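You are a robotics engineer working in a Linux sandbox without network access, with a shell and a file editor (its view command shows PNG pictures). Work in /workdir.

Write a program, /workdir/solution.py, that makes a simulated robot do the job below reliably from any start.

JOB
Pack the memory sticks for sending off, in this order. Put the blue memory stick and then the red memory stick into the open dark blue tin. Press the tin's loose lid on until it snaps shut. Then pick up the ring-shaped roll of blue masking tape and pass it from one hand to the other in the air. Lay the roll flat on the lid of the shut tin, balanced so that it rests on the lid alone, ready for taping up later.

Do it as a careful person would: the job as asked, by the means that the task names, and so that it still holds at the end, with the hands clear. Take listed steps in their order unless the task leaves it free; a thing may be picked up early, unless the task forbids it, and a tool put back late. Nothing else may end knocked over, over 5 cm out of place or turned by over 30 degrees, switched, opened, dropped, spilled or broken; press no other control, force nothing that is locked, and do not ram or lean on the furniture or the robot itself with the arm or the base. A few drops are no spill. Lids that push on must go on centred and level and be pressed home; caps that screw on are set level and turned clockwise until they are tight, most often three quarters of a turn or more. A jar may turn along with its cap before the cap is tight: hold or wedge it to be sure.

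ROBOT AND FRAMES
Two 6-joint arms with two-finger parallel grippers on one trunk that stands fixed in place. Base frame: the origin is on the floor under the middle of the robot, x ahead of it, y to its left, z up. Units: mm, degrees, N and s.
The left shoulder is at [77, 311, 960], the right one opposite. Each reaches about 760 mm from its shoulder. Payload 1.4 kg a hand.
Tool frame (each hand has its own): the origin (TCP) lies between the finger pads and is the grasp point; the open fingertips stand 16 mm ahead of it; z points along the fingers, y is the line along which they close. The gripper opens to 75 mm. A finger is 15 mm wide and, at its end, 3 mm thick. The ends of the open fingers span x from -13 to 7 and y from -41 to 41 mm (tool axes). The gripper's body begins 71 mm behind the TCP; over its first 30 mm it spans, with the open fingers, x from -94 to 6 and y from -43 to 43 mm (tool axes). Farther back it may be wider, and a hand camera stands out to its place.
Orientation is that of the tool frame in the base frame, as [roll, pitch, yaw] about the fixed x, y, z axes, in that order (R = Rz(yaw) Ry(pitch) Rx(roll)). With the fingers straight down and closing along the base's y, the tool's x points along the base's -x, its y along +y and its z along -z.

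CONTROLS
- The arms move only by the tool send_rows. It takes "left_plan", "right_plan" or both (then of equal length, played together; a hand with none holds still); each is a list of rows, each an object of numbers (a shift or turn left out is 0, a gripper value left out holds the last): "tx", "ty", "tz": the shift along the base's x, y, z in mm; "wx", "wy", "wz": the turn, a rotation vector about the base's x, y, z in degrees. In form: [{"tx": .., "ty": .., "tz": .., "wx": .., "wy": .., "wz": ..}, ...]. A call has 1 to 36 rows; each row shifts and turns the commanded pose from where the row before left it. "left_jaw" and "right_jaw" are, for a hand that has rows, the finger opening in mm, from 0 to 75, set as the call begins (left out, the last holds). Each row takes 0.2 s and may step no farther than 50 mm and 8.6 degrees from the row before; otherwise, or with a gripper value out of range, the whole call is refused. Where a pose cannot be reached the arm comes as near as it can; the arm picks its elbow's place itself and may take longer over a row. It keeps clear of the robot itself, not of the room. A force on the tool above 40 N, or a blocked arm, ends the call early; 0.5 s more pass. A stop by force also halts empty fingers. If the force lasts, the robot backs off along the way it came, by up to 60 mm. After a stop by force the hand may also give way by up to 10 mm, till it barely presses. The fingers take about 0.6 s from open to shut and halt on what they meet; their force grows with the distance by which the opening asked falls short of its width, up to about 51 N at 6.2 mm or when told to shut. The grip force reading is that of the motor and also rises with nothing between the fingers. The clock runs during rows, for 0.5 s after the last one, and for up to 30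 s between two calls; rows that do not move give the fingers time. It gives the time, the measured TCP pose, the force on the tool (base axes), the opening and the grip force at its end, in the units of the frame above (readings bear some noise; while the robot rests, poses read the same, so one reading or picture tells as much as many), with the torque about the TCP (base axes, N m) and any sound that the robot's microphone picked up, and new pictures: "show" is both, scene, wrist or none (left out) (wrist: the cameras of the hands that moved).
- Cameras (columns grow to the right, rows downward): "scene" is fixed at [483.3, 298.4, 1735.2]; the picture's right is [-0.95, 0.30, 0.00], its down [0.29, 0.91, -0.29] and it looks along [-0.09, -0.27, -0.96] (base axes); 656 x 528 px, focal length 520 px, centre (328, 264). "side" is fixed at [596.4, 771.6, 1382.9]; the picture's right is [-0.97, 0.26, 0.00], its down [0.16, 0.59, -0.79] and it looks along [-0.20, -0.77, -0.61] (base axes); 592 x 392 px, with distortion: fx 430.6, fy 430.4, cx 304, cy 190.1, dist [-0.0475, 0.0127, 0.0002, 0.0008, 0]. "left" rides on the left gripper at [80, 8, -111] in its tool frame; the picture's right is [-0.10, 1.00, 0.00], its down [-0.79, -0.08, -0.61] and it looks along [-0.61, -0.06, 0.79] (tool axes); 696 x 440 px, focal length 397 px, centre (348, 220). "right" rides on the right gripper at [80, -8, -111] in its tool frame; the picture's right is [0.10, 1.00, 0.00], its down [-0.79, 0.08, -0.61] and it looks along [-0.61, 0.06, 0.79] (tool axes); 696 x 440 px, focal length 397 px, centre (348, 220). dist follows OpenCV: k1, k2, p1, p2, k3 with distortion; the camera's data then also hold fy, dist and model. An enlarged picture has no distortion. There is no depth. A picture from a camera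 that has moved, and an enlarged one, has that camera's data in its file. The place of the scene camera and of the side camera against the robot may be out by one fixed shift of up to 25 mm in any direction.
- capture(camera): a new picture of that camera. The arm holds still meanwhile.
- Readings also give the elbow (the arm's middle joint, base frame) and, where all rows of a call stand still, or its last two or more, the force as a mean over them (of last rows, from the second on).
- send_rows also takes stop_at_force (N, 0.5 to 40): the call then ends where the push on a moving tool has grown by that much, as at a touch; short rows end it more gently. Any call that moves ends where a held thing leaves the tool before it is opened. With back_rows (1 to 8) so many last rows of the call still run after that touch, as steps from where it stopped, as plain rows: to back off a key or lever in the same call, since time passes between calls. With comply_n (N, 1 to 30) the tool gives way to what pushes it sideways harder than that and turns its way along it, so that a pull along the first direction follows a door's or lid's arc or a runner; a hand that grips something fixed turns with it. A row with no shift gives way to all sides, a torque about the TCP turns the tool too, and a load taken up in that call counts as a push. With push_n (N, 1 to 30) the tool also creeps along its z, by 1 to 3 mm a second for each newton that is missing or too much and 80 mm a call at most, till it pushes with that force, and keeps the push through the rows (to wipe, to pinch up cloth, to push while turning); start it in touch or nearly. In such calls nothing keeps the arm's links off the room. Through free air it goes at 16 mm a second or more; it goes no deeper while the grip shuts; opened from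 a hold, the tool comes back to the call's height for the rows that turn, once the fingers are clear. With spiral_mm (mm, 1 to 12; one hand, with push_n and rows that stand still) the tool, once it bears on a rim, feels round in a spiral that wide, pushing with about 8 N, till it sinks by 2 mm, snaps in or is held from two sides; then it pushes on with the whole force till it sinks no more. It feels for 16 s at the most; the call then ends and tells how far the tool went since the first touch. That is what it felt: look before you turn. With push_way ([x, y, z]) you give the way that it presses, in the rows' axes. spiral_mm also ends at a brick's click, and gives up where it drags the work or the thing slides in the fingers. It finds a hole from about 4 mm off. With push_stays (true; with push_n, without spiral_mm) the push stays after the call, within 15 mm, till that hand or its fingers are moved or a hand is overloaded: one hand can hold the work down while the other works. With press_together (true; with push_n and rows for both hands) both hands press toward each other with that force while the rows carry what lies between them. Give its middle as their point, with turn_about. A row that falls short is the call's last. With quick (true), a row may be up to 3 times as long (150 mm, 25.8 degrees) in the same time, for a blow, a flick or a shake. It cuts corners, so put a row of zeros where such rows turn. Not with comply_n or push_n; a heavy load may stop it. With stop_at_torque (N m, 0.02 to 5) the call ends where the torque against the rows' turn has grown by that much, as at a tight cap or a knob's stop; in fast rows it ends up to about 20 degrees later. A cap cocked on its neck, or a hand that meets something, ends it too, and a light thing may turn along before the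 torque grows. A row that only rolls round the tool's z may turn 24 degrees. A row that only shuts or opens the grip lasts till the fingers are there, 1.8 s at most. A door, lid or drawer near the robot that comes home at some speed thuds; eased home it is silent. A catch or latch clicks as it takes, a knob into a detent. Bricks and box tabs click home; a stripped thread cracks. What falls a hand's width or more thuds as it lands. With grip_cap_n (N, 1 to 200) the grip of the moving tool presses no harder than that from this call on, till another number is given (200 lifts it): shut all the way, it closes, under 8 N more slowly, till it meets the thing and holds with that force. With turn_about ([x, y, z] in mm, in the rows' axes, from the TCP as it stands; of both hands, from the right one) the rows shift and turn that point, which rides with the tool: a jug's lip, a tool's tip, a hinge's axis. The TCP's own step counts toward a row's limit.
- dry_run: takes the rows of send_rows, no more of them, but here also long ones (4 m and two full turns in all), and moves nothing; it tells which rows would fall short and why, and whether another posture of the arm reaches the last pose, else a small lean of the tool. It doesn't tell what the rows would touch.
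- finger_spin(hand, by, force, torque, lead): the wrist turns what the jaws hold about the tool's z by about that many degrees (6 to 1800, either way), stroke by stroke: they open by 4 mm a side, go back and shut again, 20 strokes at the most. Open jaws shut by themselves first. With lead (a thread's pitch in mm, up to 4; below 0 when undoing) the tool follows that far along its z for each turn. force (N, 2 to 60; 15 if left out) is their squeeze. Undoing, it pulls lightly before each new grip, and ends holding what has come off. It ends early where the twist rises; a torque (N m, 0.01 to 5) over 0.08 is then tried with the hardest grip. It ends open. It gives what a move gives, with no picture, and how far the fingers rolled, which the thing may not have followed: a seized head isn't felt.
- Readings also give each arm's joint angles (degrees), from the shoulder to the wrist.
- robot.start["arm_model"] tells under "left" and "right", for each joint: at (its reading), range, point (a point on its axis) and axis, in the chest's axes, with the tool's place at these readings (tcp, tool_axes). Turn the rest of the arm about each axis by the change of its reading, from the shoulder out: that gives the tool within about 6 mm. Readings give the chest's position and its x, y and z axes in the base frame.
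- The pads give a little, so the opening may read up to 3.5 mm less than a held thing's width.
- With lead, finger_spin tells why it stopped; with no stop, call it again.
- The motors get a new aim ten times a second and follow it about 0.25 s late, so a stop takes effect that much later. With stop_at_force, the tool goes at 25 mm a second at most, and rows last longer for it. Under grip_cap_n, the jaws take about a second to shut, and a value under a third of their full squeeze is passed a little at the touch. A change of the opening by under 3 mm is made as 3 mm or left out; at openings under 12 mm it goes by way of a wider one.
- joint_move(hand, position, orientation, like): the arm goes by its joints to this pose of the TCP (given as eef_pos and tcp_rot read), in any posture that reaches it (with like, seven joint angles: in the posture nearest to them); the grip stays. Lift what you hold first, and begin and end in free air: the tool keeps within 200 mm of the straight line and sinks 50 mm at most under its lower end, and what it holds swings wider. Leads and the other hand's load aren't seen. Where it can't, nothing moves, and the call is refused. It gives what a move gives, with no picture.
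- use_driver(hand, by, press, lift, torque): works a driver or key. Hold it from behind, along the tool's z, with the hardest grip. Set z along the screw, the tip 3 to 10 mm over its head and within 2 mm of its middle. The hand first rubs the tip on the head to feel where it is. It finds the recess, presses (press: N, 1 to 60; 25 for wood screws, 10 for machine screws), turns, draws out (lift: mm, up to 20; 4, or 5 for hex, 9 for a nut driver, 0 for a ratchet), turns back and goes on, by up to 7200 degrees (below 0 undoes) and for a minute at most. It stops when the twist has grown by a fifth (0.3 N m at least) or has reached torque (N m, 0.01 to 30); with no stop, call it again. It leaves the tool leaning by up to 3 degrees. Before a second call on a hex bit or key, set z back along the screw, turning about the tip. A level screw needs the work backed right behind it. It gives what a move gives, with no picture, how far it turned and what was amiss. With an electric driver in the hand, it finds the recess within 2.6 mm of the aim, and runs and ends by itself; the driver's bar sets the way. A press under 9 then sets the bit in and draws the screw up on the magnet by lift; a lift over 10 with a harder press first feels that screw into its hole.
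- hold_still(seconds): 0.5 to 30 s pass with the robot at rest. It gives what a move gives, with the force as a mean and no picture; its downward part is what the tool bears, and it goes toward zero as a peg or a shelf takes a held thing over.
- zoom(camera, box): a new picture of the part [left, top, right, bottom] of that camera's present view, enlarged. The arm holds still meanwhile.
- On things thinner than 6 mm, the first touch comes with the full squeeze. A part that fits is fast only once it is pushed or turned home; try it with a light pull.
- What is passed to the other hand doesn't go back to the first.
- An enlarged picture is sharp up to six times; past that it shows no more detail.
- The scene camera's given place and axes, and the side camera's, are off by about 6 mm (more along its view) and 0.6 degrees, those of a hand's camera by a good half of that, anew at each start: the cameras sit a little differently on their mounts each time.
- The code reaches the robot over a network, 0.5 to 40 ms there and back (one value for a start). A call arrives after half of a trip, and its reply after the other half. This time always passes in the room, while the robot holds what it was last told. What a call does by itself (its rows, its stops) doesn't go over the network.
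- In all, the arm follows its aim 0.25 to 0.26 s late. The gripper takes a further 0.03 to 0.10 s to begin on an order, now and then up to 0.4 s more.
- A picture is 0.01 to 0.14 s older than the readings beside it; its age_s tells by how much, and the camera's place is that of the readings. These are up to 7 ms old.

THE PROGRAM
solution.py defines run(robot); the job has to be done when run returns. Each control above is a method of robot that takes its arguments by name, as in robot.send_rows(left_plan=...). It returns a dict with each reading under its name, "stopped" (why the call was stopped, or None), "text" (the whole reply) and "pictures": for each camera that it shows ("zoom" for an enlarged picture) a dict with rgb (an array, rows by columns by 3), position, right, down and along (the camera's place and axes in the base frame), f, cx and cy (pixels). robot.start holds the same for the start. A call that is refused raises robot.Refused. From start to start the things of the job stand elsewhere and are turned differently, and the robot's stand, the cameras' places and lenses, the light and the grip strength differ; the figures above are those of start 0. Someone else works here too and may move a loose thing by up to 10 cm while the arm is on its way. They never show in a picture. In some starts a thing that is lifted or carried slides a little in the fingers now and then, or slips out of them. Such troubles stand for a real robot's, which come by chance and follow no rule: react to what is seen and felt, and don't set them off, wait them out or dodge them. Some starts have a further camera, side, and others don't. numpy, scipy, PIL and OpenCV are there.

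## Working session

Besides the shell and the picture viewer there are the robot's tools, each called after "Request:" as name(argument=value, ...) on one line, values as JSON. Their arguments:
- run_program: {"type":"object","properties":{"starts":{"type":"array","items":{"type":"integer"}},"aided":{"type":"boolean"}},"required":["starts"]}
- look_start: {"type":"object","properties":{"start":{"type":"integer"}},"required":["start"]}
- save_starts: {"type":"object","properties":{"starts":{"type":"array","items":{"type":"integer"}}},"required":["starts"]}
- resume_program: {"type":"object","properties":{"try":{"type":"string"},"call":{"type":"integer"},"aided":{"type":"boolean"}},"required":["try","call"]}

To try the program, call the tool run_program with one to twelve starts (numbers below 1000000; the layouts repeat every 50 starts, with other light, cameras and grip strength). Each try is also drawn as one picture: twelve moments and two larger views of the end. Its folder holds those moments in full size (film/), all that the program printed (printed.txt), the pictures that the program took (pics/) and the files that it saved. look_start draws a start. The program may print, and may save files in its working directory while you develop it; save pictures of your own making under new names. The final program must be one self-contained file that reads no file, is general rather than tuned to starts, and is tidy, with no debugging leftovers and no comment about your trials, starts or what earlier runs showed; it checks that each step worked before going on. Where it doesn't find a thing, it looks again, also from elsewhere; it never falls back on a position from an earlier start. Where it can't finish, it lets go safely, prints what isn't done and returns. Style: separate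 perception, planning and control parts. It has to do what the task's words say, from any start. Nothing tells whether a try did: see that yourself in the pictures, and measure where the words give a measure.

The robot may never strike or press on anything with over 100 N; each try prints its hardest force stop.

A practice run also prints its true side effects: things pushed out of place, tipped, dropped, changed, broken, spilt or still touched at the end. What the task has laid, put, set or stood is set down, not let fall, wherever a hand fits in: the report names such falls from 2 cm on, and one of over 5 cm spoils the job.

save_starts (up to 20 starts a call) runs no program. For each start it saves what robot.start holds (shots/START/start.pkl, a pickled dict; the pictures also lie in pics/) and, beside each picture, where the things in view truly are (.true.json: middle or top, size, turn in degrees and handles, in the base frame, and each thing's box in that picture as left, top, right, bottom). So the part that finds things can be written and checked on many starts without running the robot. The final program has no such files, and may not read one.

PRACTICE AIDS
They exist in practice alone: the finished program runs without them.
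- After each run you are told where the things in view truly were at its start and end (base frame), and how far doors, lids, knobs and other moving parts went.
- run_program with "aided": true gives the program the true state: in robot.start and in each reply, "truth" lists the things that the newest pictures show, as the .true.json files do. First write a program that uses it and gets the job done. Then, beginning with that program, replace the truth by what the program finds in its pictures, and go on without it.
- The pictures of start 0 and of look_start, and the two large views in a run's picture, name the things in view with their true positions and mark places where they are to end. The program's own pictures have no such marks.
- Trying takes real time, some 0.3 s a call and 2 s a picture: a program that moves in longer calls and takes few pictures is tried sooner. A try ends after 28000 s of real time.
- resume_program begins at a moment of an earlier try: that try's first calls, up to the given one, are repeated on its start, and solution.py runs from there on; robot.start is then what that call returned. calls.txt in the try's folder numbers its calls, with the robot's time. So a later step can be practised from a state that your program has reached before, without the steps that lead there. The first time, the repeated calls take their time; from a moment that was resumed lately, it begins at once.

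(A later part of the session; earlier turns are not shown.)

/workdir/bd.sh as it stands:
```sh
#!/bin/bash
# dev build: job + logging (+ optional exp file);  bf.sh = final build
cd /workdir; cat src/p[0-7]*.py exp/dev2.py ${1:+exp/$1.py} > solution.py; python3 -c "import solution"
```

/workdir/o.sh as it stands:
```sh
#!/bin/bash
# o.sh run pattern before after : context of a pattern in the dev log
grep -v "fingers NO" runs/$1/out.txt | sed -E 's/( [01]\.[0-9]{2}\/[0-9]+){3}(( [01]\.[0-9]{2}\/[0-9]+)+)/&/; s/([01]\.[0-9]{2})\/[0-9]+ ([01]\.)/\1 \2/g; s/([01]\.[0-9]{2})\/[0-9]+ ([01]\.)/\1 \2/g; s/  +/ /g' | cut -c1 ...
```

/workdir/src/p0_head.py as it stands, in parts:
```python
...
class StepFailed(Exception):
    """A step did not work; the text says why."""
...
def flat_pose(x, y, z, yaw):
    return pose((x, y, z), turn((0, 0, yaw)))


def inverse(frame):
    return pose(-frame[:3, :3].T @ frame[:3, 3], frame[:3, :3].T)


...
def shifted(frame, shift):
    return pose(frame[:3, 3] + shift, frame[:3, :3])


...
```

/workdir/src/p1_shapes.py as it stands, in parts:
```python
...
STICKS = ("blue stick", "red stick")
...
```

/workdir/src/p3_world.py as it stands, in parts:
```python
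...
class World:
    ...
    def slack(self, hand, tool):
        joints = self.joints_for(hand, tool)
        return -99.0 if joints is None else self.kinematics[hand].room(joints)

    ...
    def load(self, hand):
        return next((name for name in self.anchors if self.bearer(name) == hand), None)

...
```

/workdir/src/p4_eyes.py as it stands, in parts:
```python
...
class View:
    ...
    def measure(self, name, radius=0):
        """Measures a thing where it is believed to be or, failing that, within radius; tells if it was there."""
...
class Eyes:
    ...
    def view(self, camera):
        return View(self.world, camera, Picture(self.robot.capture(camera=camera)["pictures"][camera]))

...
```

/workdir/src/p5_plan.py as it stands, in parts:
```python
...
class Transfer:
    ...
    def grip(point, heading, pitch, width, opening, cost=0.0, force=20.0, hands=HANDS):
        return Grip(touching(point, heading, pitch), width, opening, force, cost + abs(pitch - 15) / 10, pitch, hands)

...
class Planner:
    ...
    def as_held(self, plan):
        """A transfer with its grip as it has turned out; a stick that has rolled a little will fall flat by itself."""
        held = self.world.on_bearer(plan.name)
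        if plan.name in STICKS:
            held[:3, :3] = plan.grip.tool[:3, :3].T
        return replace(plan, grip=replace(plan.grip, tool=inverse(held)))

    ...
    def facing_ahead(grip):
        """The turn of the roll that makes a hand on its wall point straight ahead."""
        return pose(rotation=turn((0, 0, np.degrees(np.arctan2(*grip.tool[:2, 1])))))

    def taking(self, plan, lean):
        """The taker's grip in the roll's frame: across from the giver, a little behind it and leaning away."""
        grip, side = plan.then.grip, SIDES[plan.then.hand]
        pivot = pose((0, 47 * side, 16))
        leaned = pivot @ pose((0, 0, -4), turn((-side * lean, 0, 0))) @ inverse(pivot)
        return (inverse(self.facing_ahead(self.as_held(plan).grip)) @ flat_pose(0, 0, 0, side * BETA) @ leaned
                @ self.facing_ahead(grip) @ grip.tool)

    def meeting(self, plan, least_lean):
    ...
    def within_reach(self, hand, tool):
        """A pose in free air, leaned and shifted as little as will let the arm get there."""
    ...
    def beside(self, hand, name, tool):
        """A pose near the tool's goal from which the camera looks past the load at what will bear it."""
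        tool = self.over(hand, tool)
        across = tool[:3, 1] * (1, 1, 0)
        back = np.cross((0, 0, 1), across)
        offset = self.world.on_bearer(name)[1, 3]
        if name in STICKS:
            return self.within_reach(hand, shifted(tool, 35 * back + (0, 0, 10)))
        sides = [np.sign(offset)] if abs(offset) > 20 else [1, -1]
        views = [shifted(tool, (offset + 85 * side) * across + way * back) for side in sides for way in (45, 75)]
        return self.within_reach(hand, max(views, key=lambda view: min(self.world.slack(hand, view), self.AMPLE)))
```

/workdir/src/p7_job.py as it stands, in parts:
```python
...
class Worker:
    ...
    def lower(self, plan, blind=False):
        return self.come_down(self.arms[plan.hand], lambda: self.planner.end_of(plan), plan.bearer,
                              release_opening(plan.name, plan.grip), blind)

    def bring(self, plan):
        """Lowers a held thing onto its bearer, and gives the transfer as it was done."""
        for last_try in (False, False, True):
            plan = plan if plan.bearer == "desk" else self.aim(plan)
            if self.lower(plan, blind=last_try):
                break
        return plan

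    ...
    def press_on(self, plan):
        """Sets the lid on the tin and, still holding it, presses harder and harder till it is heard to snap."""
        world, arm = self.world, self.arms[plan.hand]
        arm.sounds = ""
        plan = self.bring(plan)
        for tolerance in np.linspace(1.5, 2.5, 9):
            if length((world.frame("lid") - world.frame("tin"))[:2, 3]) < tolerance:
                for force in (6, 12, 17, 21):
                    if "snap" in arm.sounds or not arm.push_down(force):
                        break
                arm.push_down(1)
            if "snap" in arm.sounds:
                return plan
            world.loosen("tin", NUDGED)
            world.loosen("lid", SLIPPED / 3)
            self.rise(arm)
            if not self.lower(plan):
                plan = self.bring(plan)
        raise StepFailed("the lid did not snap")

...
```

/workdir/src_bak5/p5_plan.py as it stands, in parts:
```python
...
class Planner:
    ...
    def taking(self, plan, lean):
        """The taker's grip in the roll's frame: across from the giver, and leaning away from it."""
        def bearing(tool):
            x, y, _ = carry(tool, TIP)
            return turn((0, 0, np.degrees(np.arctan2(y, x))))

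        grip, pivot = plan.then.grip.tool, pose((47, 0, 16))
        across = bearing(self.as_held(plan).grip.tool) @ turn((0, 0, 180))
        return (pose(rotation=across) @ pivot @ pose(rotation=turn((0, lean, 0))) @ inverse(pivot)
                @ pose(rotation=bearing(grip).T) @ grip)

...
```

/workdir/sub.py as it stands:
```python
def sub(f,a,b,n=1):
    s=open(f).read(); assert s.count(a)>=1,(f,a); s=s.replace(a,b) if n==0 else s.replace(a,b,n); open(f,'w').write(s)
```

```bash
cd /workdir && python3 - <<'E'
from sub import sub
f='src/p5_plan.py'
sub(f,'''across from the giver, a little behind it and leaning away."""''','''across from the giver, and leaning away from it."""''')
sub(f,'''        return (inverse(self.facing_ahead(self.as_held(plan).grip)) @ flat_pose(0, 0, 0, side * BETA) @ leaned
                @ self.facing_ahead(grip) @ grip.tool)
''','''        return inverse(self.facing_ahead(self.as_held(plan).grip)) @ leaned @ self.facing_ahead(grip) @ grip.tool
''')
old=open(f).read()
a=old.index("        if name in STICKS:\n            return self.within_reach(hand, shifted(tool, 35 * back")
new='''        sides = [np.sign(offset)] if abs(offset) > 20 else [1, -1]
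        shifts = [(offset + 85 * side) * across + way * back for side in sides for way in (45, 75)]
        if name in STICKS:
            shifts = [35 * back + (0, 0, 10)]
        shift = max(shifts, key=lambda shift: min(self.world.slack(hand, shifted(tool, shift)), self.AMPLE))
        views = (self.within_reach(hand, shifted(tool, share * shift)) for share in (1, 0.8, 0.6, 0.4))
        return next((view for view in views if self.world.slack(hand, view) > 0), tool)
'''
open(f,'w').write(old[:a]+new)
f='src/p7_job.py'
sub(f,'''            if self.lower(plan, blind=last_try):
''','''            if self.lower(plan, blind=last_try or plan.name == "roll"):     # the roll hides its bearer
''')
sub(f,'''        for tolerance in np.linspace(1.5, 2.5, 9):
''','''        for tolerance in np.linspace(1.5, 2.5, 9):
            if not self.eyes.view(arm.hand).measure("lid", 15):
                raise StepFailed("the lid has shifted in the fingers")
''')
E
python3 t18.py; ./bd.sh
```

```text
0 l17 | r30 | r17 | pass l 5 35 at 473 lean 13 lay 39 0.7s
1 r:tin->desk p36 [-20.  20.  -0.] | l36 | r30 | r24 | pass l 5 35 at 473 lean 13 lay 29 1.0s
2 l24 | r30 | r17 | pass l 5 35 at 473 lean 13 lay 37 0.7s
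3 l24 | r30 | r24 | pass l 5 35 at 473 lean 13 lay 35 0.7s
4 l17 | r30 | r17 | pass l 35 5 at 478 lean 13 lay 19 0.6s
5 r:tin->desk p17 [-40.  20.  -0.] | l24 | r17 | r17 | pass l 5 35 at 473 lean 13 lay 43 1.0s
6 r30 | r17 | r17 | pass l 35 5 at 478 lean 13 lay 33 0.8s
7 l17 | r30 | r17 | pass l 35 5 at 478 lean 13 lay 38 0.7s
8 l24 | r30 | r17 | pass l 5 35 at 473 lean 13 lay 35 0.7s
9 l24 | r30 | r17 | pass l 35 5 at 478 lean 13 lay 41 0.7s
10 r36 | r17 | r17 | pass l 5 35 at 473 lean 13 lay 42 0.6s
11 l17 | r24 | r17 | pass l 5 35 at 473 lean 13 lay 36 0.6s
12 l17 | r30 | r24 | pass l 5 35 at 473 lean 13 lay 32 0.7s
13 r30 | r17 | r17 | pass l 5 35 at 473 lean 13 lay 40 0.7s
14 l17 | r17 | r17 | pass l 5 35 at 473 lean 13 lay 35 0.7s
15 l17 | r30 | r17 | pass l 5 35 at 473 lean 13 lay 38 0.7s
16 r30 | r17 | r17 | pass l 5 35 at 473 lean 13 lay 43 0.8s
17 r:tin->desk p36 [-80.  80.  -0.] | l24 | r36 | r24 | pass l 5 35 at 473 lean 13 lay 29 1.4s
18 l:tin->desk p24 [-60. -40.   0.] | l24 | r24 | r24 | pass l 5 35 at 473 lean 13 lay 32 1.7s
19 l17 | r17 | r17 | pass l 35 5 at 478 lean 13 lay 28 0.7s
20 l17 | r30 | r10 | pass l 5 35 at 473 lean 13 lay 42 0.7s
21 l17 | r30 | r17 | pass l 5 35 at 473 lean 13 lay 43 0.7s
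22 l17 | r17 | r17 | pass l 5 35 at 473 lean 13 lay 46 0.7s
23 l17 | r17 | r17 | pass l 5 35 at 473 lean 13 lay 37 0.8s
24 r36 | r17 | r17 | pass l 5 35 at 473 lean 13 lay 37 0.7s
25 l:tin->desk p36 [-40. -20.   0.] | r36 | r17 | r17 | pass l 5 35 at 473 lean 13 lay 38 1.6s
26 r17 | r30 | r17 | pass l 35 5 at 478 lean 13 lay 43 0.9s
27 l:tin->desk p17 [-40. -40.   0.] | l17 | r30 | r17 | pass l 5 35 at 473 lean 13 lay 38 2.0s
28 l36 | r17 | r17 | pass l 5 35 at 473 lean 13 lay 41 0.7s
29 l17 | r17 | r10 | pass r 5 35 at 473 lean 13 lay 40 0.8s
```

Request:
run_program(starts=[51,55,62,67,68,75,77,79,54,57,60,74], aided=true)

```text
start 51: the program ran to its end; ended at 216 s after 114 calls; force stops 0; side effects: none; picture: runs/020_start51/film.png
truly, at the start (base frame, mm): memory stick middle [550.0, 98.0, 754.0], turned 0.0 degrees; tin middle [584.0, -80.0, 758.0], turned -105.0 degrees; memory stick middle [560.0, -262.0, 754.0], turned 0.0 degrees; masking tape middle [455.0, 167.0, 762.0], turned -76.0 degrees; tin lid middle [560.0, -180.0, 751.0], turned 0.0 degrees
truly, at the end (base frame, mm): memory stick middle [573.0, -79.0, 758.0], turned -15.0 degrees; tin middle [586.0, -80.0, 758.0], turned -104.0 degrees; memory stick middle [597.0, -83.0, 758.0], turned -15.0 degrees; masking tape middle [583.0, -82.0, 783.0], turned -61.0 degrees; tin lid middle [586.0, -80.0, 769.0], turned 75.0 degrees
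truly, parts that move: top pedestal drawer slides from 0 (shut) to 455 (open) mm: 0 at the start, 0 to 0 on the way, 0 at the end; recorder level wheel turns from 0 (shut) to 270 (open) degrees: 135 at the start, 135 to 135 on the way, 135 at the end; field recorder stop key slides from 0 (shut) to 2 (open) mm: -0 at the start, -0 to -0 on the way, -0 at the end; field recorder record key slides from 0 (shut) to 2 (open) mm: -0 at the start, -0 to -0 on the way, -0 at the end; test key slides from 0 (shut) to 2 (open) mm: -0 at the start, -0 to -0 on the way, -0 at the end; recorder power switch slides from 0 (shut) to 8 (open) mm: 0 at the start, 0 to 0 on the way, 0 at the end; middle pedestal drawer slides from 0 (shut) to 455 (open) mm: 0 at the start, 0 to 0 on the way, 0 at the end; tester switch turns from -12 (shut) to 12 (open) degrees: -12 at the start, -12 to -12 on the way, -12 at the end
END calls 114 clock 215.7 real 244

start 55: the program ran to its end; ended at 250 s after 139 calls; force stops 0; side effects: none; picture: runs/020_start55/film.png
truly, at the start (base frame, mm): memory stick middle [500.0, 148.0, 754.0], turned 0.0 degrees; tin middle [501.0, -54.0, 758.0], turned 157.0 degrees; memory stick middle [510.0, -212.0, 754.0], turned 0.0 degrees; masking tape middle [415.0, 338.0, 762.0], turned -28.0 degrees; tin lid middle [510.0, -130.0, 751.0], turned 0.0 degrees; memory card middle [670.0, 517.0, 772.0], turned -90.0 degrees; memory card middle [670.0, 551.0, 772.0], turned -90.0 degrees; memory card middle [670.0, 483.0, 772.0], turned -90.0 degrees; card rack middle [670.0, 500.0, 759.0], turned -90.0 degrees; memory card middle [670.0, 449.0, 772.0], turned -90.0 degrees; recorder power switch middle [702.0, 372.0, 792.0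], slid to 0.0 (shut 0.0, open 8.0)
truly, at the end (base frame, mm): memory stick middle [483.0, -19.0, 758.0], turned -113.0 degrees; tin middle [476.0, -33.0, 758.0], turned 157.0 degrees; memory stick middle [472.0, -48.0, 758.0], turned 67.0 degrees; masking tape middle [476.0, -36.0, 783.0], turned -9.0 degrees; tin lid middle [476.0, -33.0, 769.0], turned -23.0 degrees
truly, parts that move: recorder power switch slides from 0 (shut) to 8 (open) mm: 0 at the start, 0 to 0 on the way, 0 at the end; top pedestal drawer slides from 0 (shut) to 455 (open) mm: 0 at the start, 0 to 0 on the way, 0 at the end; recorder level wheel turns from 0 (shut) to 270 (open) degrees: 135 at the start, 135 to 135 on the way, 135 at the end; field recorder stop key slides from 0 (shut) to 2 (open) mm: -0 at the start, -0 to -0 on the way, -0 at the end; field recorder record key slides from 0 (shut) to 2 (open) mm: -0 at the start, -0 to -0 on the way, -0 at the end; middle pedestal drawer slides from 0 (shut) to 455 (open) mm: 0 at the start, 0 to 0 on the way, 0 at the end
END calls 139 clock 250.4 real 278

start 62: the program ran to its end; ended at 477 s after 229 calls; force stops 0; side effects: none; picture: runs/020_start62/film.png
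truly, at the start (base frame, mm): memory stick middle [450.0, 148.0, 754.0], turned 0.0 degrees; tin middle [483.0, 41.0, 758.0], turned -75.0 degrees; memory stick middle [460.0, -212.0, 754.0], turned 0.0 degrees; masking tape middle [526.0, 321.0, 762.0], turned -48.0 degrees; tin lid middle [460.0, -130.0, 751.0], turned 0.0 degrees; memory card middle [620.0, 551.0, 772.0], turned -90.0 degrees; memory card middle [620.0, 517.0, 772.0], turned -90.0 degrees; memory card middle [620.0, 483.0, 772.0], turned -90.0 degrees; card rack middle [620.0, 500.0, 759.0], turned -90.0 degrees; memory card middle [620.0, 449.0, 772.0], turned -90.0 degrees; recorder power switch middle [652.0, 372.0, 792.0], slid to 0.0 (shut 0.0, open 8.0); drive rack middle [630.0, 730.0, 764.0], turned 0.0 degrees; field recorder record key middle [650.0, 328.0, 790.0], slid to -0.0 (shut 0.0, open 2.0); patch lead plug middle [635.0, 50.0, 756.0], turned -112.0 degrees
truly, at the end (base frame, mm): memory stick middle [476.0, 37.0, 758.0], turned 15.0 degrees; tin middle [488.0, 41.0, 758.0], turned -74.0 degrees; memory stick middle [500.0, 43.0, 758.0], turned 15.0 degrees; masking tape middle [489.0, 27.0, 783.0], turned -142.0 degrees; tin lid middle [488.0, 41.0, 769.0], turned 105.0 degrees; memory card middle [620.0, 483.0, 772.0], turned -90.0 degrees; memory card middle [620.0, 449.0, 772.0], turned -90.0 degrees; memory card middle [620.0, 517.0, 772.0], turned -90.0 degrees; card rack middle [620.0, 500.0, 759.0], turned -90.0 degrees; memory card middle [620.0, 551.0, 772.0], turned -90.0 degrees
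truly, parts that move: recorder power switch slides from 0 (shut) to 8 (open) mm: 0 at the start, 0 to 0 on the way, 0 at the end; field recorder record key slides from 0 (shut) to 2 (open) mm: -0 at the start, -0 to -0 on the way, -0 at the end; recorder level wheel turns from 0 (shut) to 270 (open) degrees: 135 at the start, 135 to 135 on the way, 135 at the end; field recorder stop key slides from 0 (shut) to 2 (open) mm: -0 at the start, -0 to -0 on the way, -0 at the end; top pedestal drawer slides from 0 (shut) to 455 (open) mm: 0 at the start, 0 to 0 on the way, 0 at the end; test key slides from 0 (shut) to 2 (open) mm: -0 at the start, -0 to -0 on the way, -0 at the end; tester switch turns from -12 (shut) to 12 (open) degrees: -12 at the start, -12 to -12 on the way, -12 at the end
Trouble: the roll is not where it was.
Trouble: the roll does not sit as it should.
Trouble: the roll cannot be put in its place as it is held.
Trouble: the roll does not sit as it should.
Trouble: the roll does not sit as it should.
END calls 229 clock 477.3 real 488

start 67: the program ran to its end; ended at 235 s after 125 calls; force stops 0; side effects: none; picture: runs/020_start67/film.png
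truly, at the start (base frame, mm): memory stick middle [550.0, 98.0, 754.0], turned 0.0 degrees; tin middle [606.0, -75.0, 758.0], turned 70.0 degrees; memory stick middle [560.0, -262.0, 754.0], turned 0.0 degrees; masking tape middle [614.0, 335.0, 762.0], turned -158.0 degrees; tin lid middle [560.0, -180.0, 751.0], turned 0.0 degrees
truly, at the end (base frame, mm): memory stick middle [554.0, -71.0, 758.0], turned -20.0 degrees; tin middle [566.0, -75.0, 758.0], turned 70.0 degrees; memory stick middle [580.0, -77.0, 758.0], turned -19.0 degrees; masking tape middle [565.0, -75.0, 783.0], turned 108.0 degrees; tin lid middle [566.0, -75.0, 769.0], turned 70.0 degrees
truly, parts that move: recorder level wheel turns from 0 (shut) to 270 (open) degrees: 135 at the start, 135 to 135 on the way, 135 at the end; top pedestal drawer slides from 0 (shut) to 455 (open) mm: 0 at the start, 0 to 0 on the way, 0 at the end; field recorder stop key slides from 0 (shut) to 2 (open) mm: -0 at the start, -0 to -0 on the way, -0 at the end; field recorder record key slides from 0 (shut) to 2 (open) mm: -0 at the start, -0 to -0 on the way, -0 at the end; test key slides from 0 (shut) to 2 (open) mm: -0 at the start, -0 to -0 on the way, -0 at the end; middle pedestal drawer slides from 0 (shut) to 455 (open) mm: 0 at the start, 0 to 0 on the way, 0 at the end; recorder power switch slides from 0 (shut) to 8 (open) mm: 0 at the start, 0 to 0 on the way, 0 at the end
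END calls 125 clock 234.9 real 264

start 68: the program ran to its end; ended at 415 s after 237 calls; force stops 0; side effects: none; picture: runs/020_start68/film.png
truly, at the start (base frame, mm): memory stick middle [550.0, 148.0, 754.0], turned 0.0 degrees; tin middle [562.0, 57.0, 758.0], turned 162.0 degrees; memory stick middle [560.0, -212.0, 754.0], turned 0.0 degrees; masking tape middle [568.0, 340.0, 762.0], turned -105.0 degrees; tin lid middle [560.0, -130.0, 751.0], turned 0.0 degrees
truly, at the end (base frame, mm): memory stick middle [491.0, 46.0, 758.0], turned -109.0 degrees; tin middle [484.0, 33.0, 758.0], turned 162.0 degrees; memory stick middle [485.0, 24.0, 758.0], turned 73.0 degrees; masking tape middle [486.0, 25.0, 783.0], turned -60.0 degrees; tin lid middle [484.0, 33.0, 769.0], turned -18.0 degrees
truly, parts that move: recorder level wheel turns from 0 (shut) to 270 (open) degrees: 135 at the start, 135 to 135 on the way, 135 at the end; field recorder stop key slides from 0 (shut) to 2 (open) mm: -0 at the start, -0 to -0 on the way, -0 at the end; field recorder record key slides from 0 (shut) to 2 (open) mm: -0 at the start, -0 to -0 on the way, -0 at the end; recorder power switch slides from 0 (shut) to 8 (open) mm: 0 at the start, 0 to 0 on the way, 0 at the end; top pedestal drawer slides from 0 (shut) to 455 (open) mm: 0 at the start, 0 to 0 on the way, 0 at the end
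Trouble: the roll does not sit as it should.
END calls 237 clock 415.2 real 459

start 75: the program ran to its end; ended at 96 s after 66 calls; force stops 0; side effects: none; picture: runs/020_start75/film.png
truly, at the start (base frame, mm): memory stick middle [500.0, 98.0, 754.0], turned 0.0 degrees; tin middle [541.0, -39.0, 758.0], turned 116.0 degrees; memory stick middle [510.0, -262.0, 754.0], turned 0.0 degrees; masking tape middle [420.0, 268.0, 762.0], turned 66.0 degrees; tin lid middle [510.0, -180.0, 751.0], turned 0.0 degrees
truly, at the end (base frame, mm): memory stick middle [522.0, -48.0, 758.0], turned 26.0 degrees; tin middle [537.0, -41.0, 758.0], turned 116.0 degrees; memory stick middle [550.0, -35.0, 758.0], turned 28.0 degrees; masking tape middle [420.0, 268.0, 762.0], turned 66.0 degrees; tin lid middle [510.0, -180.0, 751.0], turned 0.0 degrees
truly, parts that move: recorder level wheel turns from 0 (shut) to 270 (open) degrees: 135 at the start, 135 to 135 on the way, 135 at the end; field recorder stop key slides from 0 (shut) to 2 (open) mm: -0 at the start, -0 to -0 on the way, -0 at the end; top pedestal drawer slides from 0 (shut) to 455 (open) mm: 0 at the start, 0 to 0 on the way, 0 at the end; field recorder record key slides from 0 (shut) to 2 (open) mm: -0 at the start, -0 to -0 on the way, -0 at the end; recorder power switch slides from 0 (shut) to 8 (open) mm: 0 at the start, 0 to 0 on the way, 0 at the end
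Trouble: no way was found to move the lid.
Trouble: no way was found to move the lid.
Trouble: no way was found to move the lid.
Trouble: no way was found to move the lid.
Trouble: no way was found to move the lid.
Trouble: no way was found to move the lid.
Trouble: no way was found to move the lid.
Trouble: no way was found to move the lid.
Trouble: no way was found to move the lid.
Trouble: no way was found to move the lid.
Trouble: no way was found to move the lid.
Not done: pressing the lid shut.
Not done: passing the roll over and laying it on the lid.
END calls 66 clock 95.8 real 144

start 77: the program ran to its end; ended at 255 s after 137 calls; force stops 0; side effects: none; picture: runs/020_start77/film.png
truly, at the start (base frame, mm): memory stick middle [500.0, 148.0, 754.0], turned 0.0 degrees; tin middle [507.0, 41.0, 758.0], turned 119.0 degrees; memory stick middle [510.0, -212.0, 754.0], turned 0.0 degrees; masking tape middle [471.0, 339.0, 762.0], turned -117.0 degrees; tin lid middle [510.0, -130.0, 751.0], turned 0.0 degrees; patch lead plug middle [685.0, 50.0, 756.0], turned -112.0 degrees
truly, at the end (base frame, mm): memory stick middle [457.0, -5.0, 758.0], turned 27.0 degrees; tin middle [467.0, 5.0, 758.0], turned 118.0 degrees; memory stick middle [476.0, 7.0, 758.0], turned 28.0 degrees; masking tape middle [463.0, 4.0, 783.0], turned -89.0 degrees; tin lid middle [467.0, 5.0, 769.0], turned 118.0 degrees
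truly, parts that move: recorder level wheel turns from 0 (shut) to 270 (open) degrees: 135 at the start, 135 to 135 on the way, 135 at the end; field recorder stop key slides from 0 (shut) to 2 (open) mm: -0 at the start, -0 to -0 on the way, -0 at the end; field recorder record key slides from 0 (shut) to 2 (open) mm: -0 at the start, -0 to -0 on the way, -0 at the end; recorder power switch slides from 0 (shut) to 8 (open) mm: 0 at the start, 0 to 0 on the way, 0 at the end; top pedestal drawer slides from 0 (shut) to 455 (open) mm: 0 at the start, 0 to 0 on the way, 0 at the end
END calls 137 clock 255.2 real 270

start 79: the program ran to its end; ended at 707 s after 479 calls; force stops 0; side effects: none; picture: runs/020_start79/film.png
truly, at the start (base frame, mm): memory stick middle [450.0, 148.0, 754.0], turned 0.0 degrees; tin middle [398.0, -65.0, 758.0], turned -176.0 degrees; memory stick middle [460.0, -212.0, 754.0], turned 0.0 degrees; masking tape middle [348.0, 156.0, 762.0], turned -100.0 degrees; tin lid middle [460.0, -130.0, 751.0], turned 0.0 degrees; memory card middle [620.0, 449.0, 772.0], turned -90.0 degrees; memory card middle [620.0, 483.0, 772.0], turned -90.0 degrees; memory card middle [620.0, 517.0, 772.0], turned -90.0 degrees; card rack middle [620.0, 500.0, 759.0], turned -90.0 degrees; memory card middle [620.0, 551.0, 772.0], turned -90.0 degrees; patch lead plug middle [635.0, 50.0, 756.0], turned -112.0 degrees; recorder power switch middle [652.0, 372.0, 792.0], slid to 0.0 (shut 0.0, open 8.0); field recorder record key middle [650.0, 328.0, 790.0], slid to -0.0 (shut 0.0, open 2.0); microfibre cloth middle [736.0, -234.0, 753.0], its own corners [[566.0, -400.0, 753.0], [890.0, -402.0, 753.0], [898.0, -79.0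, 754.0], [575.0, -77.0, 753.0]], 100% lying open; field recorder stop key middle [650.0, 296.0, 790.0], slid to -0.0 (shut 0.0, open 2.0)
truly, at the end (base frame, mm): memory stick middle [399.0, -51.0, 758.0], turned -87.0 degrees; tin middle [399.0, -64.0, 758.0], turned -176.0 degrees; memory stick middle [403.0, -78.0, 758.0], turned 94.0 degrees; masking tape middle [399.0, -57.0, 783.0], turned -144.0 degrees; tin lid middle [399.0, -64.0, 769.0], turned 5.0 degrees; memory card middle [620.0, 483.0, 772.0], turned -90.0 degrees; memory card middle [620.0, 449.0, 772.0], turned -90.0 degrees; memory card middle [620.0, 517.0, 772.0], turned -90.0 degrees; card rack middle [620.0, 500.0, 759.0], turned -90.0 degrees; memory card middle [620.0, 551.0, 772.0], turned -90.0 degrees
truly, parts that move: recorder power switch slides from 0 (shut) to 8 (open) mm: 0 at the start, 0 to 0 on the way, 0 at the end; field recorder record key slides from 0 (shut) to 2 (open) mm: -0 at the start, -0 to -0 on the way, -0 at the end; field recorder stop key slides from 0 (shut) to 2 (open) mm: -0 at the start, -0 to -0 on the way, -0 at the end; top pedestal drawer slides from 0 (shut) to 455 (open) mm: 0 at the start, 0 to 0 on the way, 0 at the end; recorder level wheel turns from 0 (shut) to 270 (open) degrees: 135 at the start, 135 to 135 on the way, 135 at the end; test key slides from 0 (shut) to 2 (open) mm: -0 at the start, -0 to -0 on the way, -0 at the end
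Trouble: the right hand met something on its way down.
Trouble: the right hand met something on its way down.
Trouble: the right hand met something on its way down.
Trouble: the right hand met something on its way down.
Trouble: the lid did not snap.
Trouble: the lid did not snap.
END calls 479 clock 707.0 real 831

start 54: the program ran to its end; ended at 219 s after 120 calls; force stops 0; side effects: none; picture: runs/020_start54/film.png
truly, at the start (base frame, mm): memory stick middle [550.0, 98.0, 754.0], turned 0.0 degrees; tin middle [475.0, -27.0, 758.0], turned 77.0 degrees; memory stick middle [560.0, -262.0, 754.0], turned 0.0 degrees; masking tape middle [616.0, 254.0, 762.0], turned -3.0 degrees; tin lid middle [560.0, -180.0, 751.0], turned 0.0 degrees
truly, at the end (base frame, mm): memory stick middle [462.0, -25.0, 758.0], turned -13.0 degrees; tin middle [474.0, -26.0, 758.0], turned 77.0 degrees; memory stick middle [482.0, -33.0, 758.0], turned -14.0 degrees; masking tape middle [474.0, -28.0, 783.0], turned 5.0 degrees; tin lid middle [474.0, -26.0, 769.0], turned 77.0 degrees
truly, parts that move: top pedestal drawer slides from 0 (shut) to 455 (open) mm: 0 at the start, 0 to 0 on the way, 0 at the end; recorder level wheel turns from 0 (shut) to 270 (open) degrees: 135 at the start, 135 to 135 on the way, 135 at the end; field recorder stop key slides from 0 (shut) to 2 (open) mm: -0 at the start, -0 to -0 on the way, -0 at the end; field recorder record key slides from 0 (shut) to 2 (open) mm: -0 at the start, -0 to -0 on the way, -0 at the end; recorder power switch slides from 0 (shut) to 8 (open) mm: 0 at the start, 0 to 0 on the way, 0 at the end; middle pedestal drawer slides from 0 (shut) to 455 (open) mm: 0 at the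 start, 0 to 0 on the way, 0 at the end
END calls 120 clock 219.2 real 235

start 57: the program ran to its end; ended at 211 s after 120 calls; force stops 0; side effects: none; picture: runs/020_start57/film.png
truly, at the start (base frame, mm): memory stick middle [450.0, 98.0, 754.0], turned 0.0 degrees; tin middle [385.0, -93.0, 758.0], turned -99.0 degrees; memory stick middle [460.0, -262.0, 754.0], turned 0.0 degrees; masking tape middle [507.0, 247.0, 762.0], turned -43.0 degrees; tin lid middle [460.0, -180.0, 751.0], turned 0.0 degrees; memory card middle [620.0, 433.0, 772.0], turned -90.0 degrees; memory card middle [620.0, 467.0, 772.0], turned -90.0 degrees; memory card middle [620.0, 399.0, 772.0], turned -90.0 degrees; memory card middle [620.0, 501.0, 772.0], turned -90.0 degrees; card rack middle [620.0, 450.0, 759.0], turned -90.0 degrees; patch lead plug middle [635.0, 0.0, 756.0], turned -112.0 degrees; recorder power switch middle [652.0, 322.0, 792.0], slid to 0.0 (shut 0.0, open 8.0); field recorder record key middle [650.0, 278.0, 790.0], slid to -0.0 (shut 0.0, open 2.0); field recorder stop key middle [650.0, 246.0, 790.0], slid to -0.0 (shut 0.0, open 2.0)
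truly, at the end (base frame, mm): memory stick middle [374.0, -87.0, 758.0], turned -7.0 degrees; tin middle [386.0, -89.0, 758.0], turned -98.0 degrees; memory stick middle [394.0, -94.0, 758.0], turned -8.0 degrees; masking tape middle [384.0, -91.0, 783.0], turned -22.0 degrees; tin lid middle [386.0, -89.0, 769.0], turned 81.0 degrees; memory card middle [620.0, 399.0, 772.0], turned -90.0 degrees; card rack middle [620.0, 450.0, 759.0], turned -90.0 degrees
truly, parts that move: recorder power switch slides from 0 (shut) to 8 (open) mm: 0 at the start, 0 to 0 on the way, 0 at the end; field recorder record key slides from 0 (shut) to 2 (open) mm: -0 at the start, -0 to -0 on the way, -0 at the end; field recorder stop key slides from 0 (shut) to 2 (open) mm: -0 at the start, -0 to -0 on the way, -0 at the end; top pedestal drawer slides from 0 (shut) to 455 (open) mm: 0 at the start, 0 to 0 on the way, 0 at the end; recorder level wheel turns from 0 (shut) to 270 (open) degrees: 135 at the start, 135 to 135 on the way, 135 at the end; tester switch turns from -12 (shut) to 12 (open) degrees: -12 at the start, -12 to -12 on the way, -12 at the end; middle pedestal drawer slides from 0 (shut) to 455 (open) mm: 0 at the start, 0 to 0 on the way, 0 at the end; test key slides from 0 (shut) to 2 (open) mm: -0 at the start, -0 to -0 on the way, -0 at the end
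END calls 120 clock 211.3 real 240

start 60: the program ran to its end; ended at 220 s after 119 calls; force stops 0; side effects: none; picture: runs/020_start60/film.png
truly, at the start (base frame, mm): memory stick middle [550.0, 48.0, 754.0], turned 0.0 degrees; tin middle [506.0, -108.0, 758.0], turned -105.0 degrees; memory stick middle [560.0, -312.0, 754.0], turned 0.0 degrees; masking tape middle [599.0, 216.0, 762.0], turned 33.0 degrees; tin lid middle [560.0, -230.0, 751.0], turned 0.0 degrees
truly, at the end (base frame, mm): memory stick middle [493.0, -106.0, 758.0], turned -15.0 degrees; tin middle [506.0, -108.0, 758.0], turned -105.0 degrees; memory stick middle [517.0, -110.0, 758.0], turned -15.0 degrees; masking tape middle [506.0, -109.0, 783.0], turned -40.0 degrees; tin lid middle [506.0, -108.0, 769.0], turned 75.0 degrees
truly, parts that move: top pedestal drawer slides from 0 (shut) to 455 (open) mm: 0 at the start, 0 to 0 on the way, 0 at the end; recorder level wheel turns from 0 (shut) to 270 (open) degrees: 135 at the start, 135 to 135 on the way, 135 at the end; field recorder stop key slides from 0 (shut) to 2 (open) mm: -0 at the start, -0 to -0 on the way, -0 at the end; field recorder record key slides from 0 (shut) to 2 (open) mm: -0 at the start, -0 to -0 on the way, -0 at the end; recorder power switch slides from 0 (shut) to 8 (open) mm: 0 at the start, 0 to 0 on the way, 0 at the end; tester switch turns from -12 (shut) to 12 (open) degrees: -12 at the start, -12 to -12 on the way, -12 at the end
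END calls 119 clock 219.6 real 238

start 74: the program ran to its end; ended at 244 s after 139 calls; force stops 0; side effects: none; picture: runs/020_start74/film.png
truly, at the start (base frame, mm): memory stick middle [500.0, 98.0, 754.0], turned 0.0 degrees; tin middle [493.0, -33.0, 758.0], turned 163.0 degrees; memory stick middle [510.0, -262.0, 754.0], turned 0.0 degrees; masking tape middle [515.0, 337.0, 762.0], turned -3.0 degrees; tin lid middle [510.0, -180.0, 751.0], turned 0.0 degrees; patch lead plug middle [685.0, 110.0, 756.0], turned 112.0 degrees; patch lead plug middle [685.0, 0.0, 756.0], turned -112.0 degrees; field recorder stop key middle [700.0, 246.0, 790.0], slid to -0.0 (shut 0.0, open 2.0)
truly, at the end (base frame, mm): memory stick middle [490.0, -19.0, 758.0], turned -106.0 degrees; tin middle [490.0, -33.0, 758.0], turned 164.0 degrees; memory stick middle [487.0, -43.0, 758.0], turned 73.0 degrees; masking tape middle [490.0, -36.0, 783.0], turned 19.0 degrees; tin lid middle [490.0, -33.0, 769.0], turned -17.0 degrees
truly, parts that move: field recorder stop key slides from 0 (shut) to 2 (open) mm: -0 at the start, -0 to -0 on the way, -0 at the end; field recorder record key slides from 0 (shut) to 2 (open) mm: -0 at the start, -0 to -0 on the way, -0 at the end; recorder power switch slides from 0 (shut) to 8 (open) mm: 0 at the start, 0 to 0 on the way, 0 at the end; recorder level wheel turns from 0 (shut) to 270 (open) degrees: 135 at the start, 135 to 135 on the way, 135 at the end; top pedestal drawer slides from 0 (shut) to 455 (open) mm: 0 at the start, 0 to 0 on the way, 0 at the end; test key slides from 0 (shut) to 2 (open) mm: -0 at the start, -0 to -0 on the way, -0 at the end
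END calls 139 clock 243.8 real 279
```

```bash
cd /workdir && ./o.sh 020_start62 "PLAN.*roll" 0 200 | cut -c1-150 | head -75
```

```text
PLAN #88 t=147 left roll -> None pitch 5 open 46 merit 33 35
 91 l roll@desk ok sh0.9 0.98/287 d5.4/1.0 [528.6 316. 748.7] yaw 0.4 tilt 0.1 ERR [ 2.6 -5. -0.8] 0
 94 l roll@desk ok sh0.9 0.97/279 d0.9/0.2 [528.3 316.1 748.8] yaw 0.4 tilt 0.1 ERR [ 2.3 -4.9 -0.7] 0
 down 95 True [ 1.9 -0.7 2.6 0. -0.4 0. ] F [-2.7, -0.1, 1.5] 
 jaw 96 left 0 -> 18.4 grip 35.0 F [-2.2, 0.5, 1.0]
 98 l roll@left ok sh0.8 0.94 0.95 0.96/238 d1.8/0.2 [ -5.6 -45.4 19.3] yaw -179.9 tilt 4.9 ERR [ 2.1 -3.6 0. ] 0
 meeting [472.7 45.3 812.8] 16
 100 l roll@left ok sh0.7 0.83 0.86 0.85 0.85 0.86 0.52 0.82 0.85 0.84 0.84 0.85 0.84 0.85 0.85 0.85 0.43 0.84 0.85 0.85 0.83 0.83 0.75/190 d0.1/1.8 [
 103 r roll@left ok sh0.7 0.93 0.93 0.93 0.94 0.94 0.95 0.94 0.93 0.16 0.93 0.15 0.23 0.93 0.20 0.93 0.13 0.93 0.94 0.41 0.93 0.27 0.26/53 d5.6/0.5 [ 
 105 r roll@left ok sh0.8 0.93 0.94 0.95 0.94 0.91 0.94 0.93 0.92 0.93 0.41 0.54 0.16 0.95/233 d0.5/0.0 [ -5.5 -45.4 19.2] yaw -178.0 tilt 5.0 ERR [ 3
 107 r roll@left ok sh0.8 0.87 0.87 0.85 0.88 0.88 0.88 0.87 0.86 0.88 0.83 0.40 0.18 0.88 0.24 0.87 0.16 0.87 0.86 0.88 0.27 0.27 0.12/27 d0.4/0.1 [ 
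 jaw 109 right 0 -> 21.6 grip 33.6 F [-3.2, -0.1, 0.5]
 jaw 110 left 60 -> 60.4 grip 0.1 F [-4.2, 2.3, -0.8]
 114 r roll@right ok sh0.8 0.90 0.90 0.92 0.92 0.91 0.92 0.91 0.24 0.92 0.30 0.91 0.31 0.91 0.36 0.90 0.35 0.92 0.03 0.50 0.09 0.25 0.06/18 d2.8/5.3 [
 116 r roll@right ok sh0.8 0.93 0.94 0.94 0.93 0.94 0.96/257 d0.1/0.4 [ 9.2 45.8 20.6] yaw 168.6 tilt 33.8 ERR [ 2.4 -1.2 1.4] 0
 116 r shut tin@desk ok sh1.0 0.43 0.55 0.90 0.61 0.51 0.90 0.90/237 d4.9/0.2 [486.9 37.4 748.4] yaw 104.6 tilt 0.0 ERR [-0.1 -2.6 -2.1] -0
 119 r roll@right ok sh0.8 0.91 0.91 0.92 0.91 0.35 0.89 0.86 0.92 0.92 0.93 0.48 0.91 0.92 0.08 0.91 0.07 0.93 0.91 0.91 0.34 0.92 0.10/30 d0.0/0.3 [
 119 r shut tin@desk NO sh0.1 0.32 0.00 0.47 0.17 0.17 0.20 0.44/11 d0.0/0.0 [486.9 37.4 748.4] yaw 104.6 tilt 0.0 ERR [-0.1 -2.6 -2.1] -0
 122 r roll@right ok sh0.8 0.90 0.91 0.91 0.91 0.49 0.69 0.89 0.91 0.90 0.91 0.53 0.06 0.92 0.03 0.92 0.09 0.90 0.36 0.91 0.10 0.90 0.11/31 d0.2/0.4 [
 122 r shut tin@desk NO sh0.1 0.40 0.35 0.41 0.08 0.11 0.32 0.46/13 d0.0/0.0 [486.9 37.4 748.4] yaw 104.6 tilt 0.0 ERR [-0.1 -2.6 -2.1] -0
 down 123 True [-1.4 0.8 1. 0.1 0.3 0.2] F [-0.1, -0.7, 1.7] 
 jaw 124 right 46 -> 45.6 grip 0.0 F [0.9, -0.2, 1.9]
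FINISH 125 roll
 128 l roll@shut tin NO sh1.0 0.19 0.19 0.23 0.21 0.20 0.19 0.28/77 d0.0/0.0 [-1.2 -1.4 20. ] yaw -60.2 tilt 0.0 ERR [-15.4 24.6 2.9] 0
Trouble: the roll is not where it was.
 find 133 scene roll [505.3 7.6 768.4] yaw 102.0 tilt 0.0 shut tin
FINISH 133 roll
 135 l roll@shut tin ok sh1.0 0.22 0.86 0.87 0.65 0.87 0.87 0.87/259 d4.5/18.5 [-32.3 -11. 17.7] yaw -11.9 tilt 16.2 ERR [ 4.4 -5.5 0.1] 0
 135 l shut tin@desk ok sh0.3 0.94/114 d5.9/0.8 [488.1 37.4 748.6] yaw 104.7 tilt 0.0 ERR [ 1.1 -2.6 -1.9] -0
Trouble: the roll does not sit as it should.
PLAN #137 t=257 right roll -> shut tin [ 0. 0. 20.] yaw 0.0 tilt 0.0 pitch 28 open 46 merit 23 
 139 r roll@desk ok sh1.0 0.96/274 d1.7/0.7 [502.2 10.8 763.7] yaw 92.7 tilt 17.0 ERR [ 1. -3.6 -2.4] 0
 142 r roll@desk ok sh0.9 0.93 0.94 0.93 0.93 0.93 0.93 0.94/251 d0.7/0.3 [502.3 11. 763.6] yaw 92.5 tilt 17.2 ERR [ 1. -3.4 -2.5] 0
 down 143 True [-0.2 0.5 2.7 0.1 0. -0.2] F [-1.2, -0.8, 1.8] 
 jaw 144 right 0 -> 17.7 grip 33.0 F [-2.1, -1.3, 0.6]
 146 r roll@right ok sh0.8 0.94 0.94 0.93 0.94 0.94 0.94 0.94 0.94 0.94 0.94 0.45 0.94 0.93 0.94 0.94 0.05 0.94 0.48 0.43 0.16 0.94 0.04/12 d1.5/2.7 [
 148 r roll@right ok sh0.8 0.94 0.94 0.94 0.93 0.86 0.94 0.95 0.94 0.94 0.94 0.95 0.93 0.94 0.94 0.94 0.49 0.94 0.94 0.94 0.94 0.94 0.95/236 d0.2/4.7 
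 148 r shut tin@desk ok sh1.0 0.93 0.93 0.93 0.93 0.49 0.93 0.93/247 d2.2/0.5 [488.1 37.9 748.5] yaw 104.9 tilt 0.0 ERR [ 1.2 -3.1 -2. ] -0
Trouble: the roll cannot be put in its place as it is held.
 150 r roll@right ok sh0.7 0.94 0.93 0.94 0.90 0.86 0.94 0.95 0.94 0.95 0.94 0.94 0.94 0.94 0.94 0.93 0.92 0.94 0.94 0.94 0.93 0.92 0.85/213 d0.0/0.4 
 153 r roll@right ok sh0.7 0.90 0.88 0.91 0.87 0.84 0.33 0.91 0.89 0.90 0.91 0.42 0.21 0.90 0.09 0.91 0.08 0.91 0.29 0.45 0.26 0.90 0.33/85 d0.0/0.2 [
 156 r roll@right ok sh0.7 0.90 0.91 0.91 0.88 0.84 0.50 0.92 0.90 0.92 0.90 0.51 0.17 0.90 0.10 0.90 0.07 0.90 0.26 0.31 0.29 0.92 0.33/86 d0.0/0.3 [
 159 r roll@right ok sh0.7 0.88 0.89 0.89 0.87 0.85 0.89 0.90 0.89 0.88 0.88 0.48 0.13 0.89 0.47 0.90 0.14 0.90 0.12 0.89 0.21 0.89 0.14/37 d0.0/0.2 [
 down 160 True [ 3.2 0.4 3. 0.5 -0.8 -0.2] F [-5.2, -1.4, 1.8] 
 jaw 161 right 46 -> 45.6 grip 0.1 F [-1.6, -0.9, 2.3]
PLAN #164 t=312 right roll -> shut tin [ 0. 0. 20.] yaw 75.0 tilt 0.0 pitch 20 open 46 merit 28 
 166 r roll@desk ok sh1.0 0.95/280 d2.9/1.0 [499.4 -89.5 748.7] yaw 93.6 tilt 0.0 ERR [ 1.4 -4.5 -0.8] 0
 169 r roll@desk ok sh0.9 0.91 0.91 0.91 0.91 0.91 0.91 0.91/272 d1.4/0.3 [499.7 -89.3 748.6] yaw 93.4 tilt 0.0 ERR [ 1.7 -4.3 -0.9] 0
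 down 170 True [ 0.8 -0.5 2.7 -0.2 -0.1 0.1] F [-6.0, -4.9, 2.3] 
 jaw 171 right 0 -> 18.9 grip 34.9 F [-3.6, -2.5, 0.3]
 173 r roll@right ok sh0.8 0.82 0.82 0.82 0.82 0.82 0.82 0.82 0.82 0.82 0.82 0.82 0.82 0.82 0.82 0.82 0.19 0.82 0.82 0.82 0.81 0.82 0.14/37 d1.1/0.3 [
 175 r roll@right ok sh0.8 0.97/256 d0.1/0.3 [ 2.7 46.2 20.9] yaw 30.9 tilt 19.9 ERR [ 2.7 -1.2 2. ] 0
 175 r shut tin@desk ok sh1.0 0.95/252 d3.6/0.6 [487.8 37.6 748.5] yaw 104.9 tilt 0.1 ERR [ 0.8 -3.4 -2. ] -0
 178 r roll@right ok sh0.8 0.95/251 d0.0/0.0 [ 2.7 46.2 20.8] yaw 30.8 tilt 19.9 ERR [ 2.2 -3.6 -3.5] 0
 178 r shut tin@desk ok sh0.3 0.90 0.90 0.95/83 d1.6/0.4 [487.7 37.4 748.5] yaw 104.8 tilt 0.1 ERR [ 0.7 -3.6 -2. ] -0
 down 179 True [-0.5 1.3 1. 0.2 -0.1 0.2] F [-4.1, -3.9, 0.9] 
 jaw 180 right 46 -> 45.7 grip 0.1 F [-6.1, -4.2, 1.3]
FINISH 181 roll
 184 l roll@shut tin ok sh1.0 0.89 0.90 0.90 0.89 0.88 0.88 0.90/267 d7.9/6.6 [-3.1 -0.1 19.3] yaw 68.9 tilt 0.9 ERR [-1.3 2.1 -2.7] 0
 184 l shut tin@desk ok sh0.3 0.97/147 d7.1/0.9 [487.7 37.5 748.5] yaw 104.8 tilt 0.1 ERR [ 0.7 -3.5 -2. ] -0
Trouble: the roll does not sit as it should.
PLAN #186 t=367 right roll -> shut tin [ 0. 0. 20.] yaw 150.0 tilt 0.0 pitch 20 open 46 merit 26 
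 188 r roll@desk ok sh1.0 0.98/299 d0.6/0.6 [490.5 28. 767.4] yaw 173.0 tilt 0.3 ERR [ 0.5 -4. -3.1] 0
 191 r roll@desk ok sh0.9 0.87 0.87 0.88 0.88 0.87 0.87 0.88/250 d0.7/0.6 [490.4 27.9 767.5] yaw 173.5 tilt 0.3 ERR [ 0.5 -4.1 -3. ] 0
 down 192 True [ 0.7 -0.8 2.8 0.2 -0.1 -0. ] F [-8.8, -8.8, 1.2] 
 jaw 193 right 0 -> 18.2 grip 32.4 F [-3.9, -4.3, 0.3]
 195 r roll@right ok sh0.8 0.84 0.83 0.84 0.36 0.83 0.84 0.84 0.84 0.83 0.84 0.34 0.29 0.84 0.04 0.84 0.05 0.84 0.83 0.84 0.07 0.83 0.09/28 d2.0/1.5 [
 197 r roll@right ok sh0.8 0.98/257 d0.0/0.3 [ 3.7 46.3 21.1] yaw -48.2 tilt 20.1 ERR [ 1.1 -1.9 0.5] 0
 197 r shut tin@desk ok sh1.0 0.96/253 d2.2/0.4 [487.5 37.6 748.5] yaw 104.8 tilt 0.1 ERR [ 0.5 -3.4 -2. ] -0
 200 r roll@right ok sh0.8 0.95 0.94 0.95 0.26 0.95/250 d0.1/0.2 [ 3.7 46.3 21. ] yaw -48.4 tilt 20.1 ERR [ 0.9 -3.8 -4.8] 0
 200 r shut tin@desk ok sh0.3 0.94 0.94 0.94 0.94 0.55 0.93 0.94/80 d2.7/0.4 [487.2 37.3 748.5] yaw 104.7 tilt 0.1 ERR [ 0.2 -3.7 -2. ] -0
 down 201 True [ 0.9 2.1 1.2 0.4 -0.1 0. ] F [-1.2, -1.9, 1.8] 
 jaw 202 right 46 -> 46.1 grip 0.1 F [-0.6, -1.0, 1.9]
FINISH 203 roll
 206 l roll@shut tin ok sh1.0 0.90 0.90 0.89 0.90 0.89 0.89 0.90/272 d6.9/0.5 [-3.5 1.6 19.3] yaw 149.8 tilt 0.9 ERR [-1.3 1.3 -2.8] 0
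```

```bash
cd /workdir && ./o.sh 020_start75 "PLAN|find" 0 0 | cut -c1-150; ./o.sh 020_start75 "PLAN.*tin -> desk" 0 14 | cut -c1-150
```

```text
 find 4 scene roll [405.9 269.9 750. ] yaw 1.7 tilt 0.0 desk
 find 7 scene tin NO None
 find 11 scene lid [ 493.1 -173.9 750.3] yaw 0.1 tilt 0.0 desk
 find 15 scene blue stick [483.1 102.5 750.3] yaw 90.0 tilt 0.0 desk
 find 17 scene red stick [ 493.3 -255.8 750.3] yaw 90.0 tilt 0.0 desk
 find 19 side tin [532.1 -29.7 750.2] yaw 116.2 tilt 0.0 desk
--
PLAN #21 t=21 right blue stick -> tin [ 0. -12. 4.] yaw 0.0 tilt 0.0 pitch 36 open 72 merit 17 
--
PLAN #23 t=24 right blue stick -> tin [ 0. -12. 4.] yaw 0.0 tilt 0.0 pitch 36 open 72 merit 16 
--
PLAN #45 t=58 right red stick -> tin [ 0. -12. 4.] yaw 0.0 tilt 0.0 pitch 30 open 72 merit 21 
```

```bash
cd /workdir && cat > tr.py <<'E'
# tr.py run thing first last : truth and hands per call
import pickle,sys,numpy as np
L=pickle.load(open(f'runs/{sys.argv[1]}/log.pkl','rb'))
names={'roll':'masking tape','lid':'tin lid','tin':'tin','stick':'memory stick'}
for n in range(int(sys.argv[3]),min(len(L),int(sys.argv[4])+1)):
    r=L[n]; a=r.get('args',{}); h='left' if 'left_plan' in a else 'right' if 'right_plan' in a else None
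    ts=[f"{k} {[int(v) for v in t['centre']]} t{t['tilt']}" for k in sys.argv[2].split(',') for t in r.get('truth') or [] if t['name']==names[k]]
    print(n,r['call'][:4],h[0] if h else a.get('camera',''),*( [len(a[h+'_plan']),np.round(r[h+'_eef_pos']).astype(int),'op',r[h+'_opening'],'F',np.round(r[h+'_contact_force']).astype(int)] if h else []),*ts)
E
python3 tr.py 020_start62 roll,lid 122 128; python3 tr.py 020_start62 roll,lid 178 184;  python3 tr.py 020_start62 roll,lid 200 206; grep -n "FINISH" runs/020_start68/out.txt
```

```text
122 capt right roll [481, 33, 792] t1 lid [487, 40, 769] t0
123 send r 7 [510   2 793] op 17.5 F [ 0 -1  2] roll [488, 39, 783] t1 lid [487, 40, 769] t0
124 send r 4 [511   2 793] op 45.6 F [1 0 2] roll [488, 39, 783] t0 lid [487, 40, 769] t0
125 send r 5 [510   1 810] op 45.6 F [-3 -1 -3] roll [488, 39, 783] t0 lid [487, 40, 769] t0
126 send r 27 [ 245 -456  961] op 45.6 F [ 2 -1  1] roll [504, 12, 778] t17 lid [487, 40, 769] t0
127 send l 30 [457  58 867] op 75.0 F [-6  4  0] roll [504, 12, 778] t17 lid [487, 40, 769] t0
128 capt left roll [504, 12, 778] t17 lid [487, 40, 769] t0
178 capt right roll [483, 35, 796] t1 lid [487, 41, 769] t0
179 send r 7 [504  -2 792] op 18.9 F [-4 -4  1] roll [488, 39, 783] t0 lid [487, 41, 769] t0
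180 send r 4 [505  -1 791] op 45.7 F [-6 -4  1] roll [488, 39, 783] t0 lid [487, 41, 769] t0
181 send r 5 [504  -3 811] op 45.7 F [ 2  0 -2] roll [488, 39, 783] t0 lid [487, 41, 769] t0
182 send r 28 [ 245 -455  962] op 45.7 F [ 4 -2  1] roll [490, 32, 783] t0 lid [487, 41, 769] t0
183 send l 30 [460  57 868] op 75.0 F [ 1  0 -1] roll [490, 32, 783] t0 lid [487, 41, 769] t0
184 capt left roll [490, 32, 783] t0 lid [487, 41, 769] t0
200 capt right roll [486, 35, 798] t0 lid [487, 41, 769] t0
201 send r 8 [503  -3 793] op 18.2 F [-1 -2  2] roll [486, 38, 783] t0 lid [487, 41, 769] t0
202 send r 4 [503  -2 792] op 46.1 F [-1 -1  2] roll [486, 38, 783] t0 lid [487, 41, 769] t0
203 send r 5 [502  -4 811] op 46.1 F [ 3  2 -2] roll [486, 38, 783] t0 lid [487, 41, 769] t0
204 send r 27 [ 245 -455  962] op 46.1 F [ 2 -1  1] roll [488, 32, 783] t0 lid [487, 41, 769] t0
205 send l 30 [459  56 870] op 75.0 F [ 2 -2  1] roll [488, 32, 783] t0 lid [487, 41, 769] t0
206 capt left roll [488, 32, 783] t0 lid [487, 41, 769] t0
29:FINISH 47 blue stick
49:FINISH 73 red stick
143:FINISH 211 roll
159:FINISH 233 roll
```

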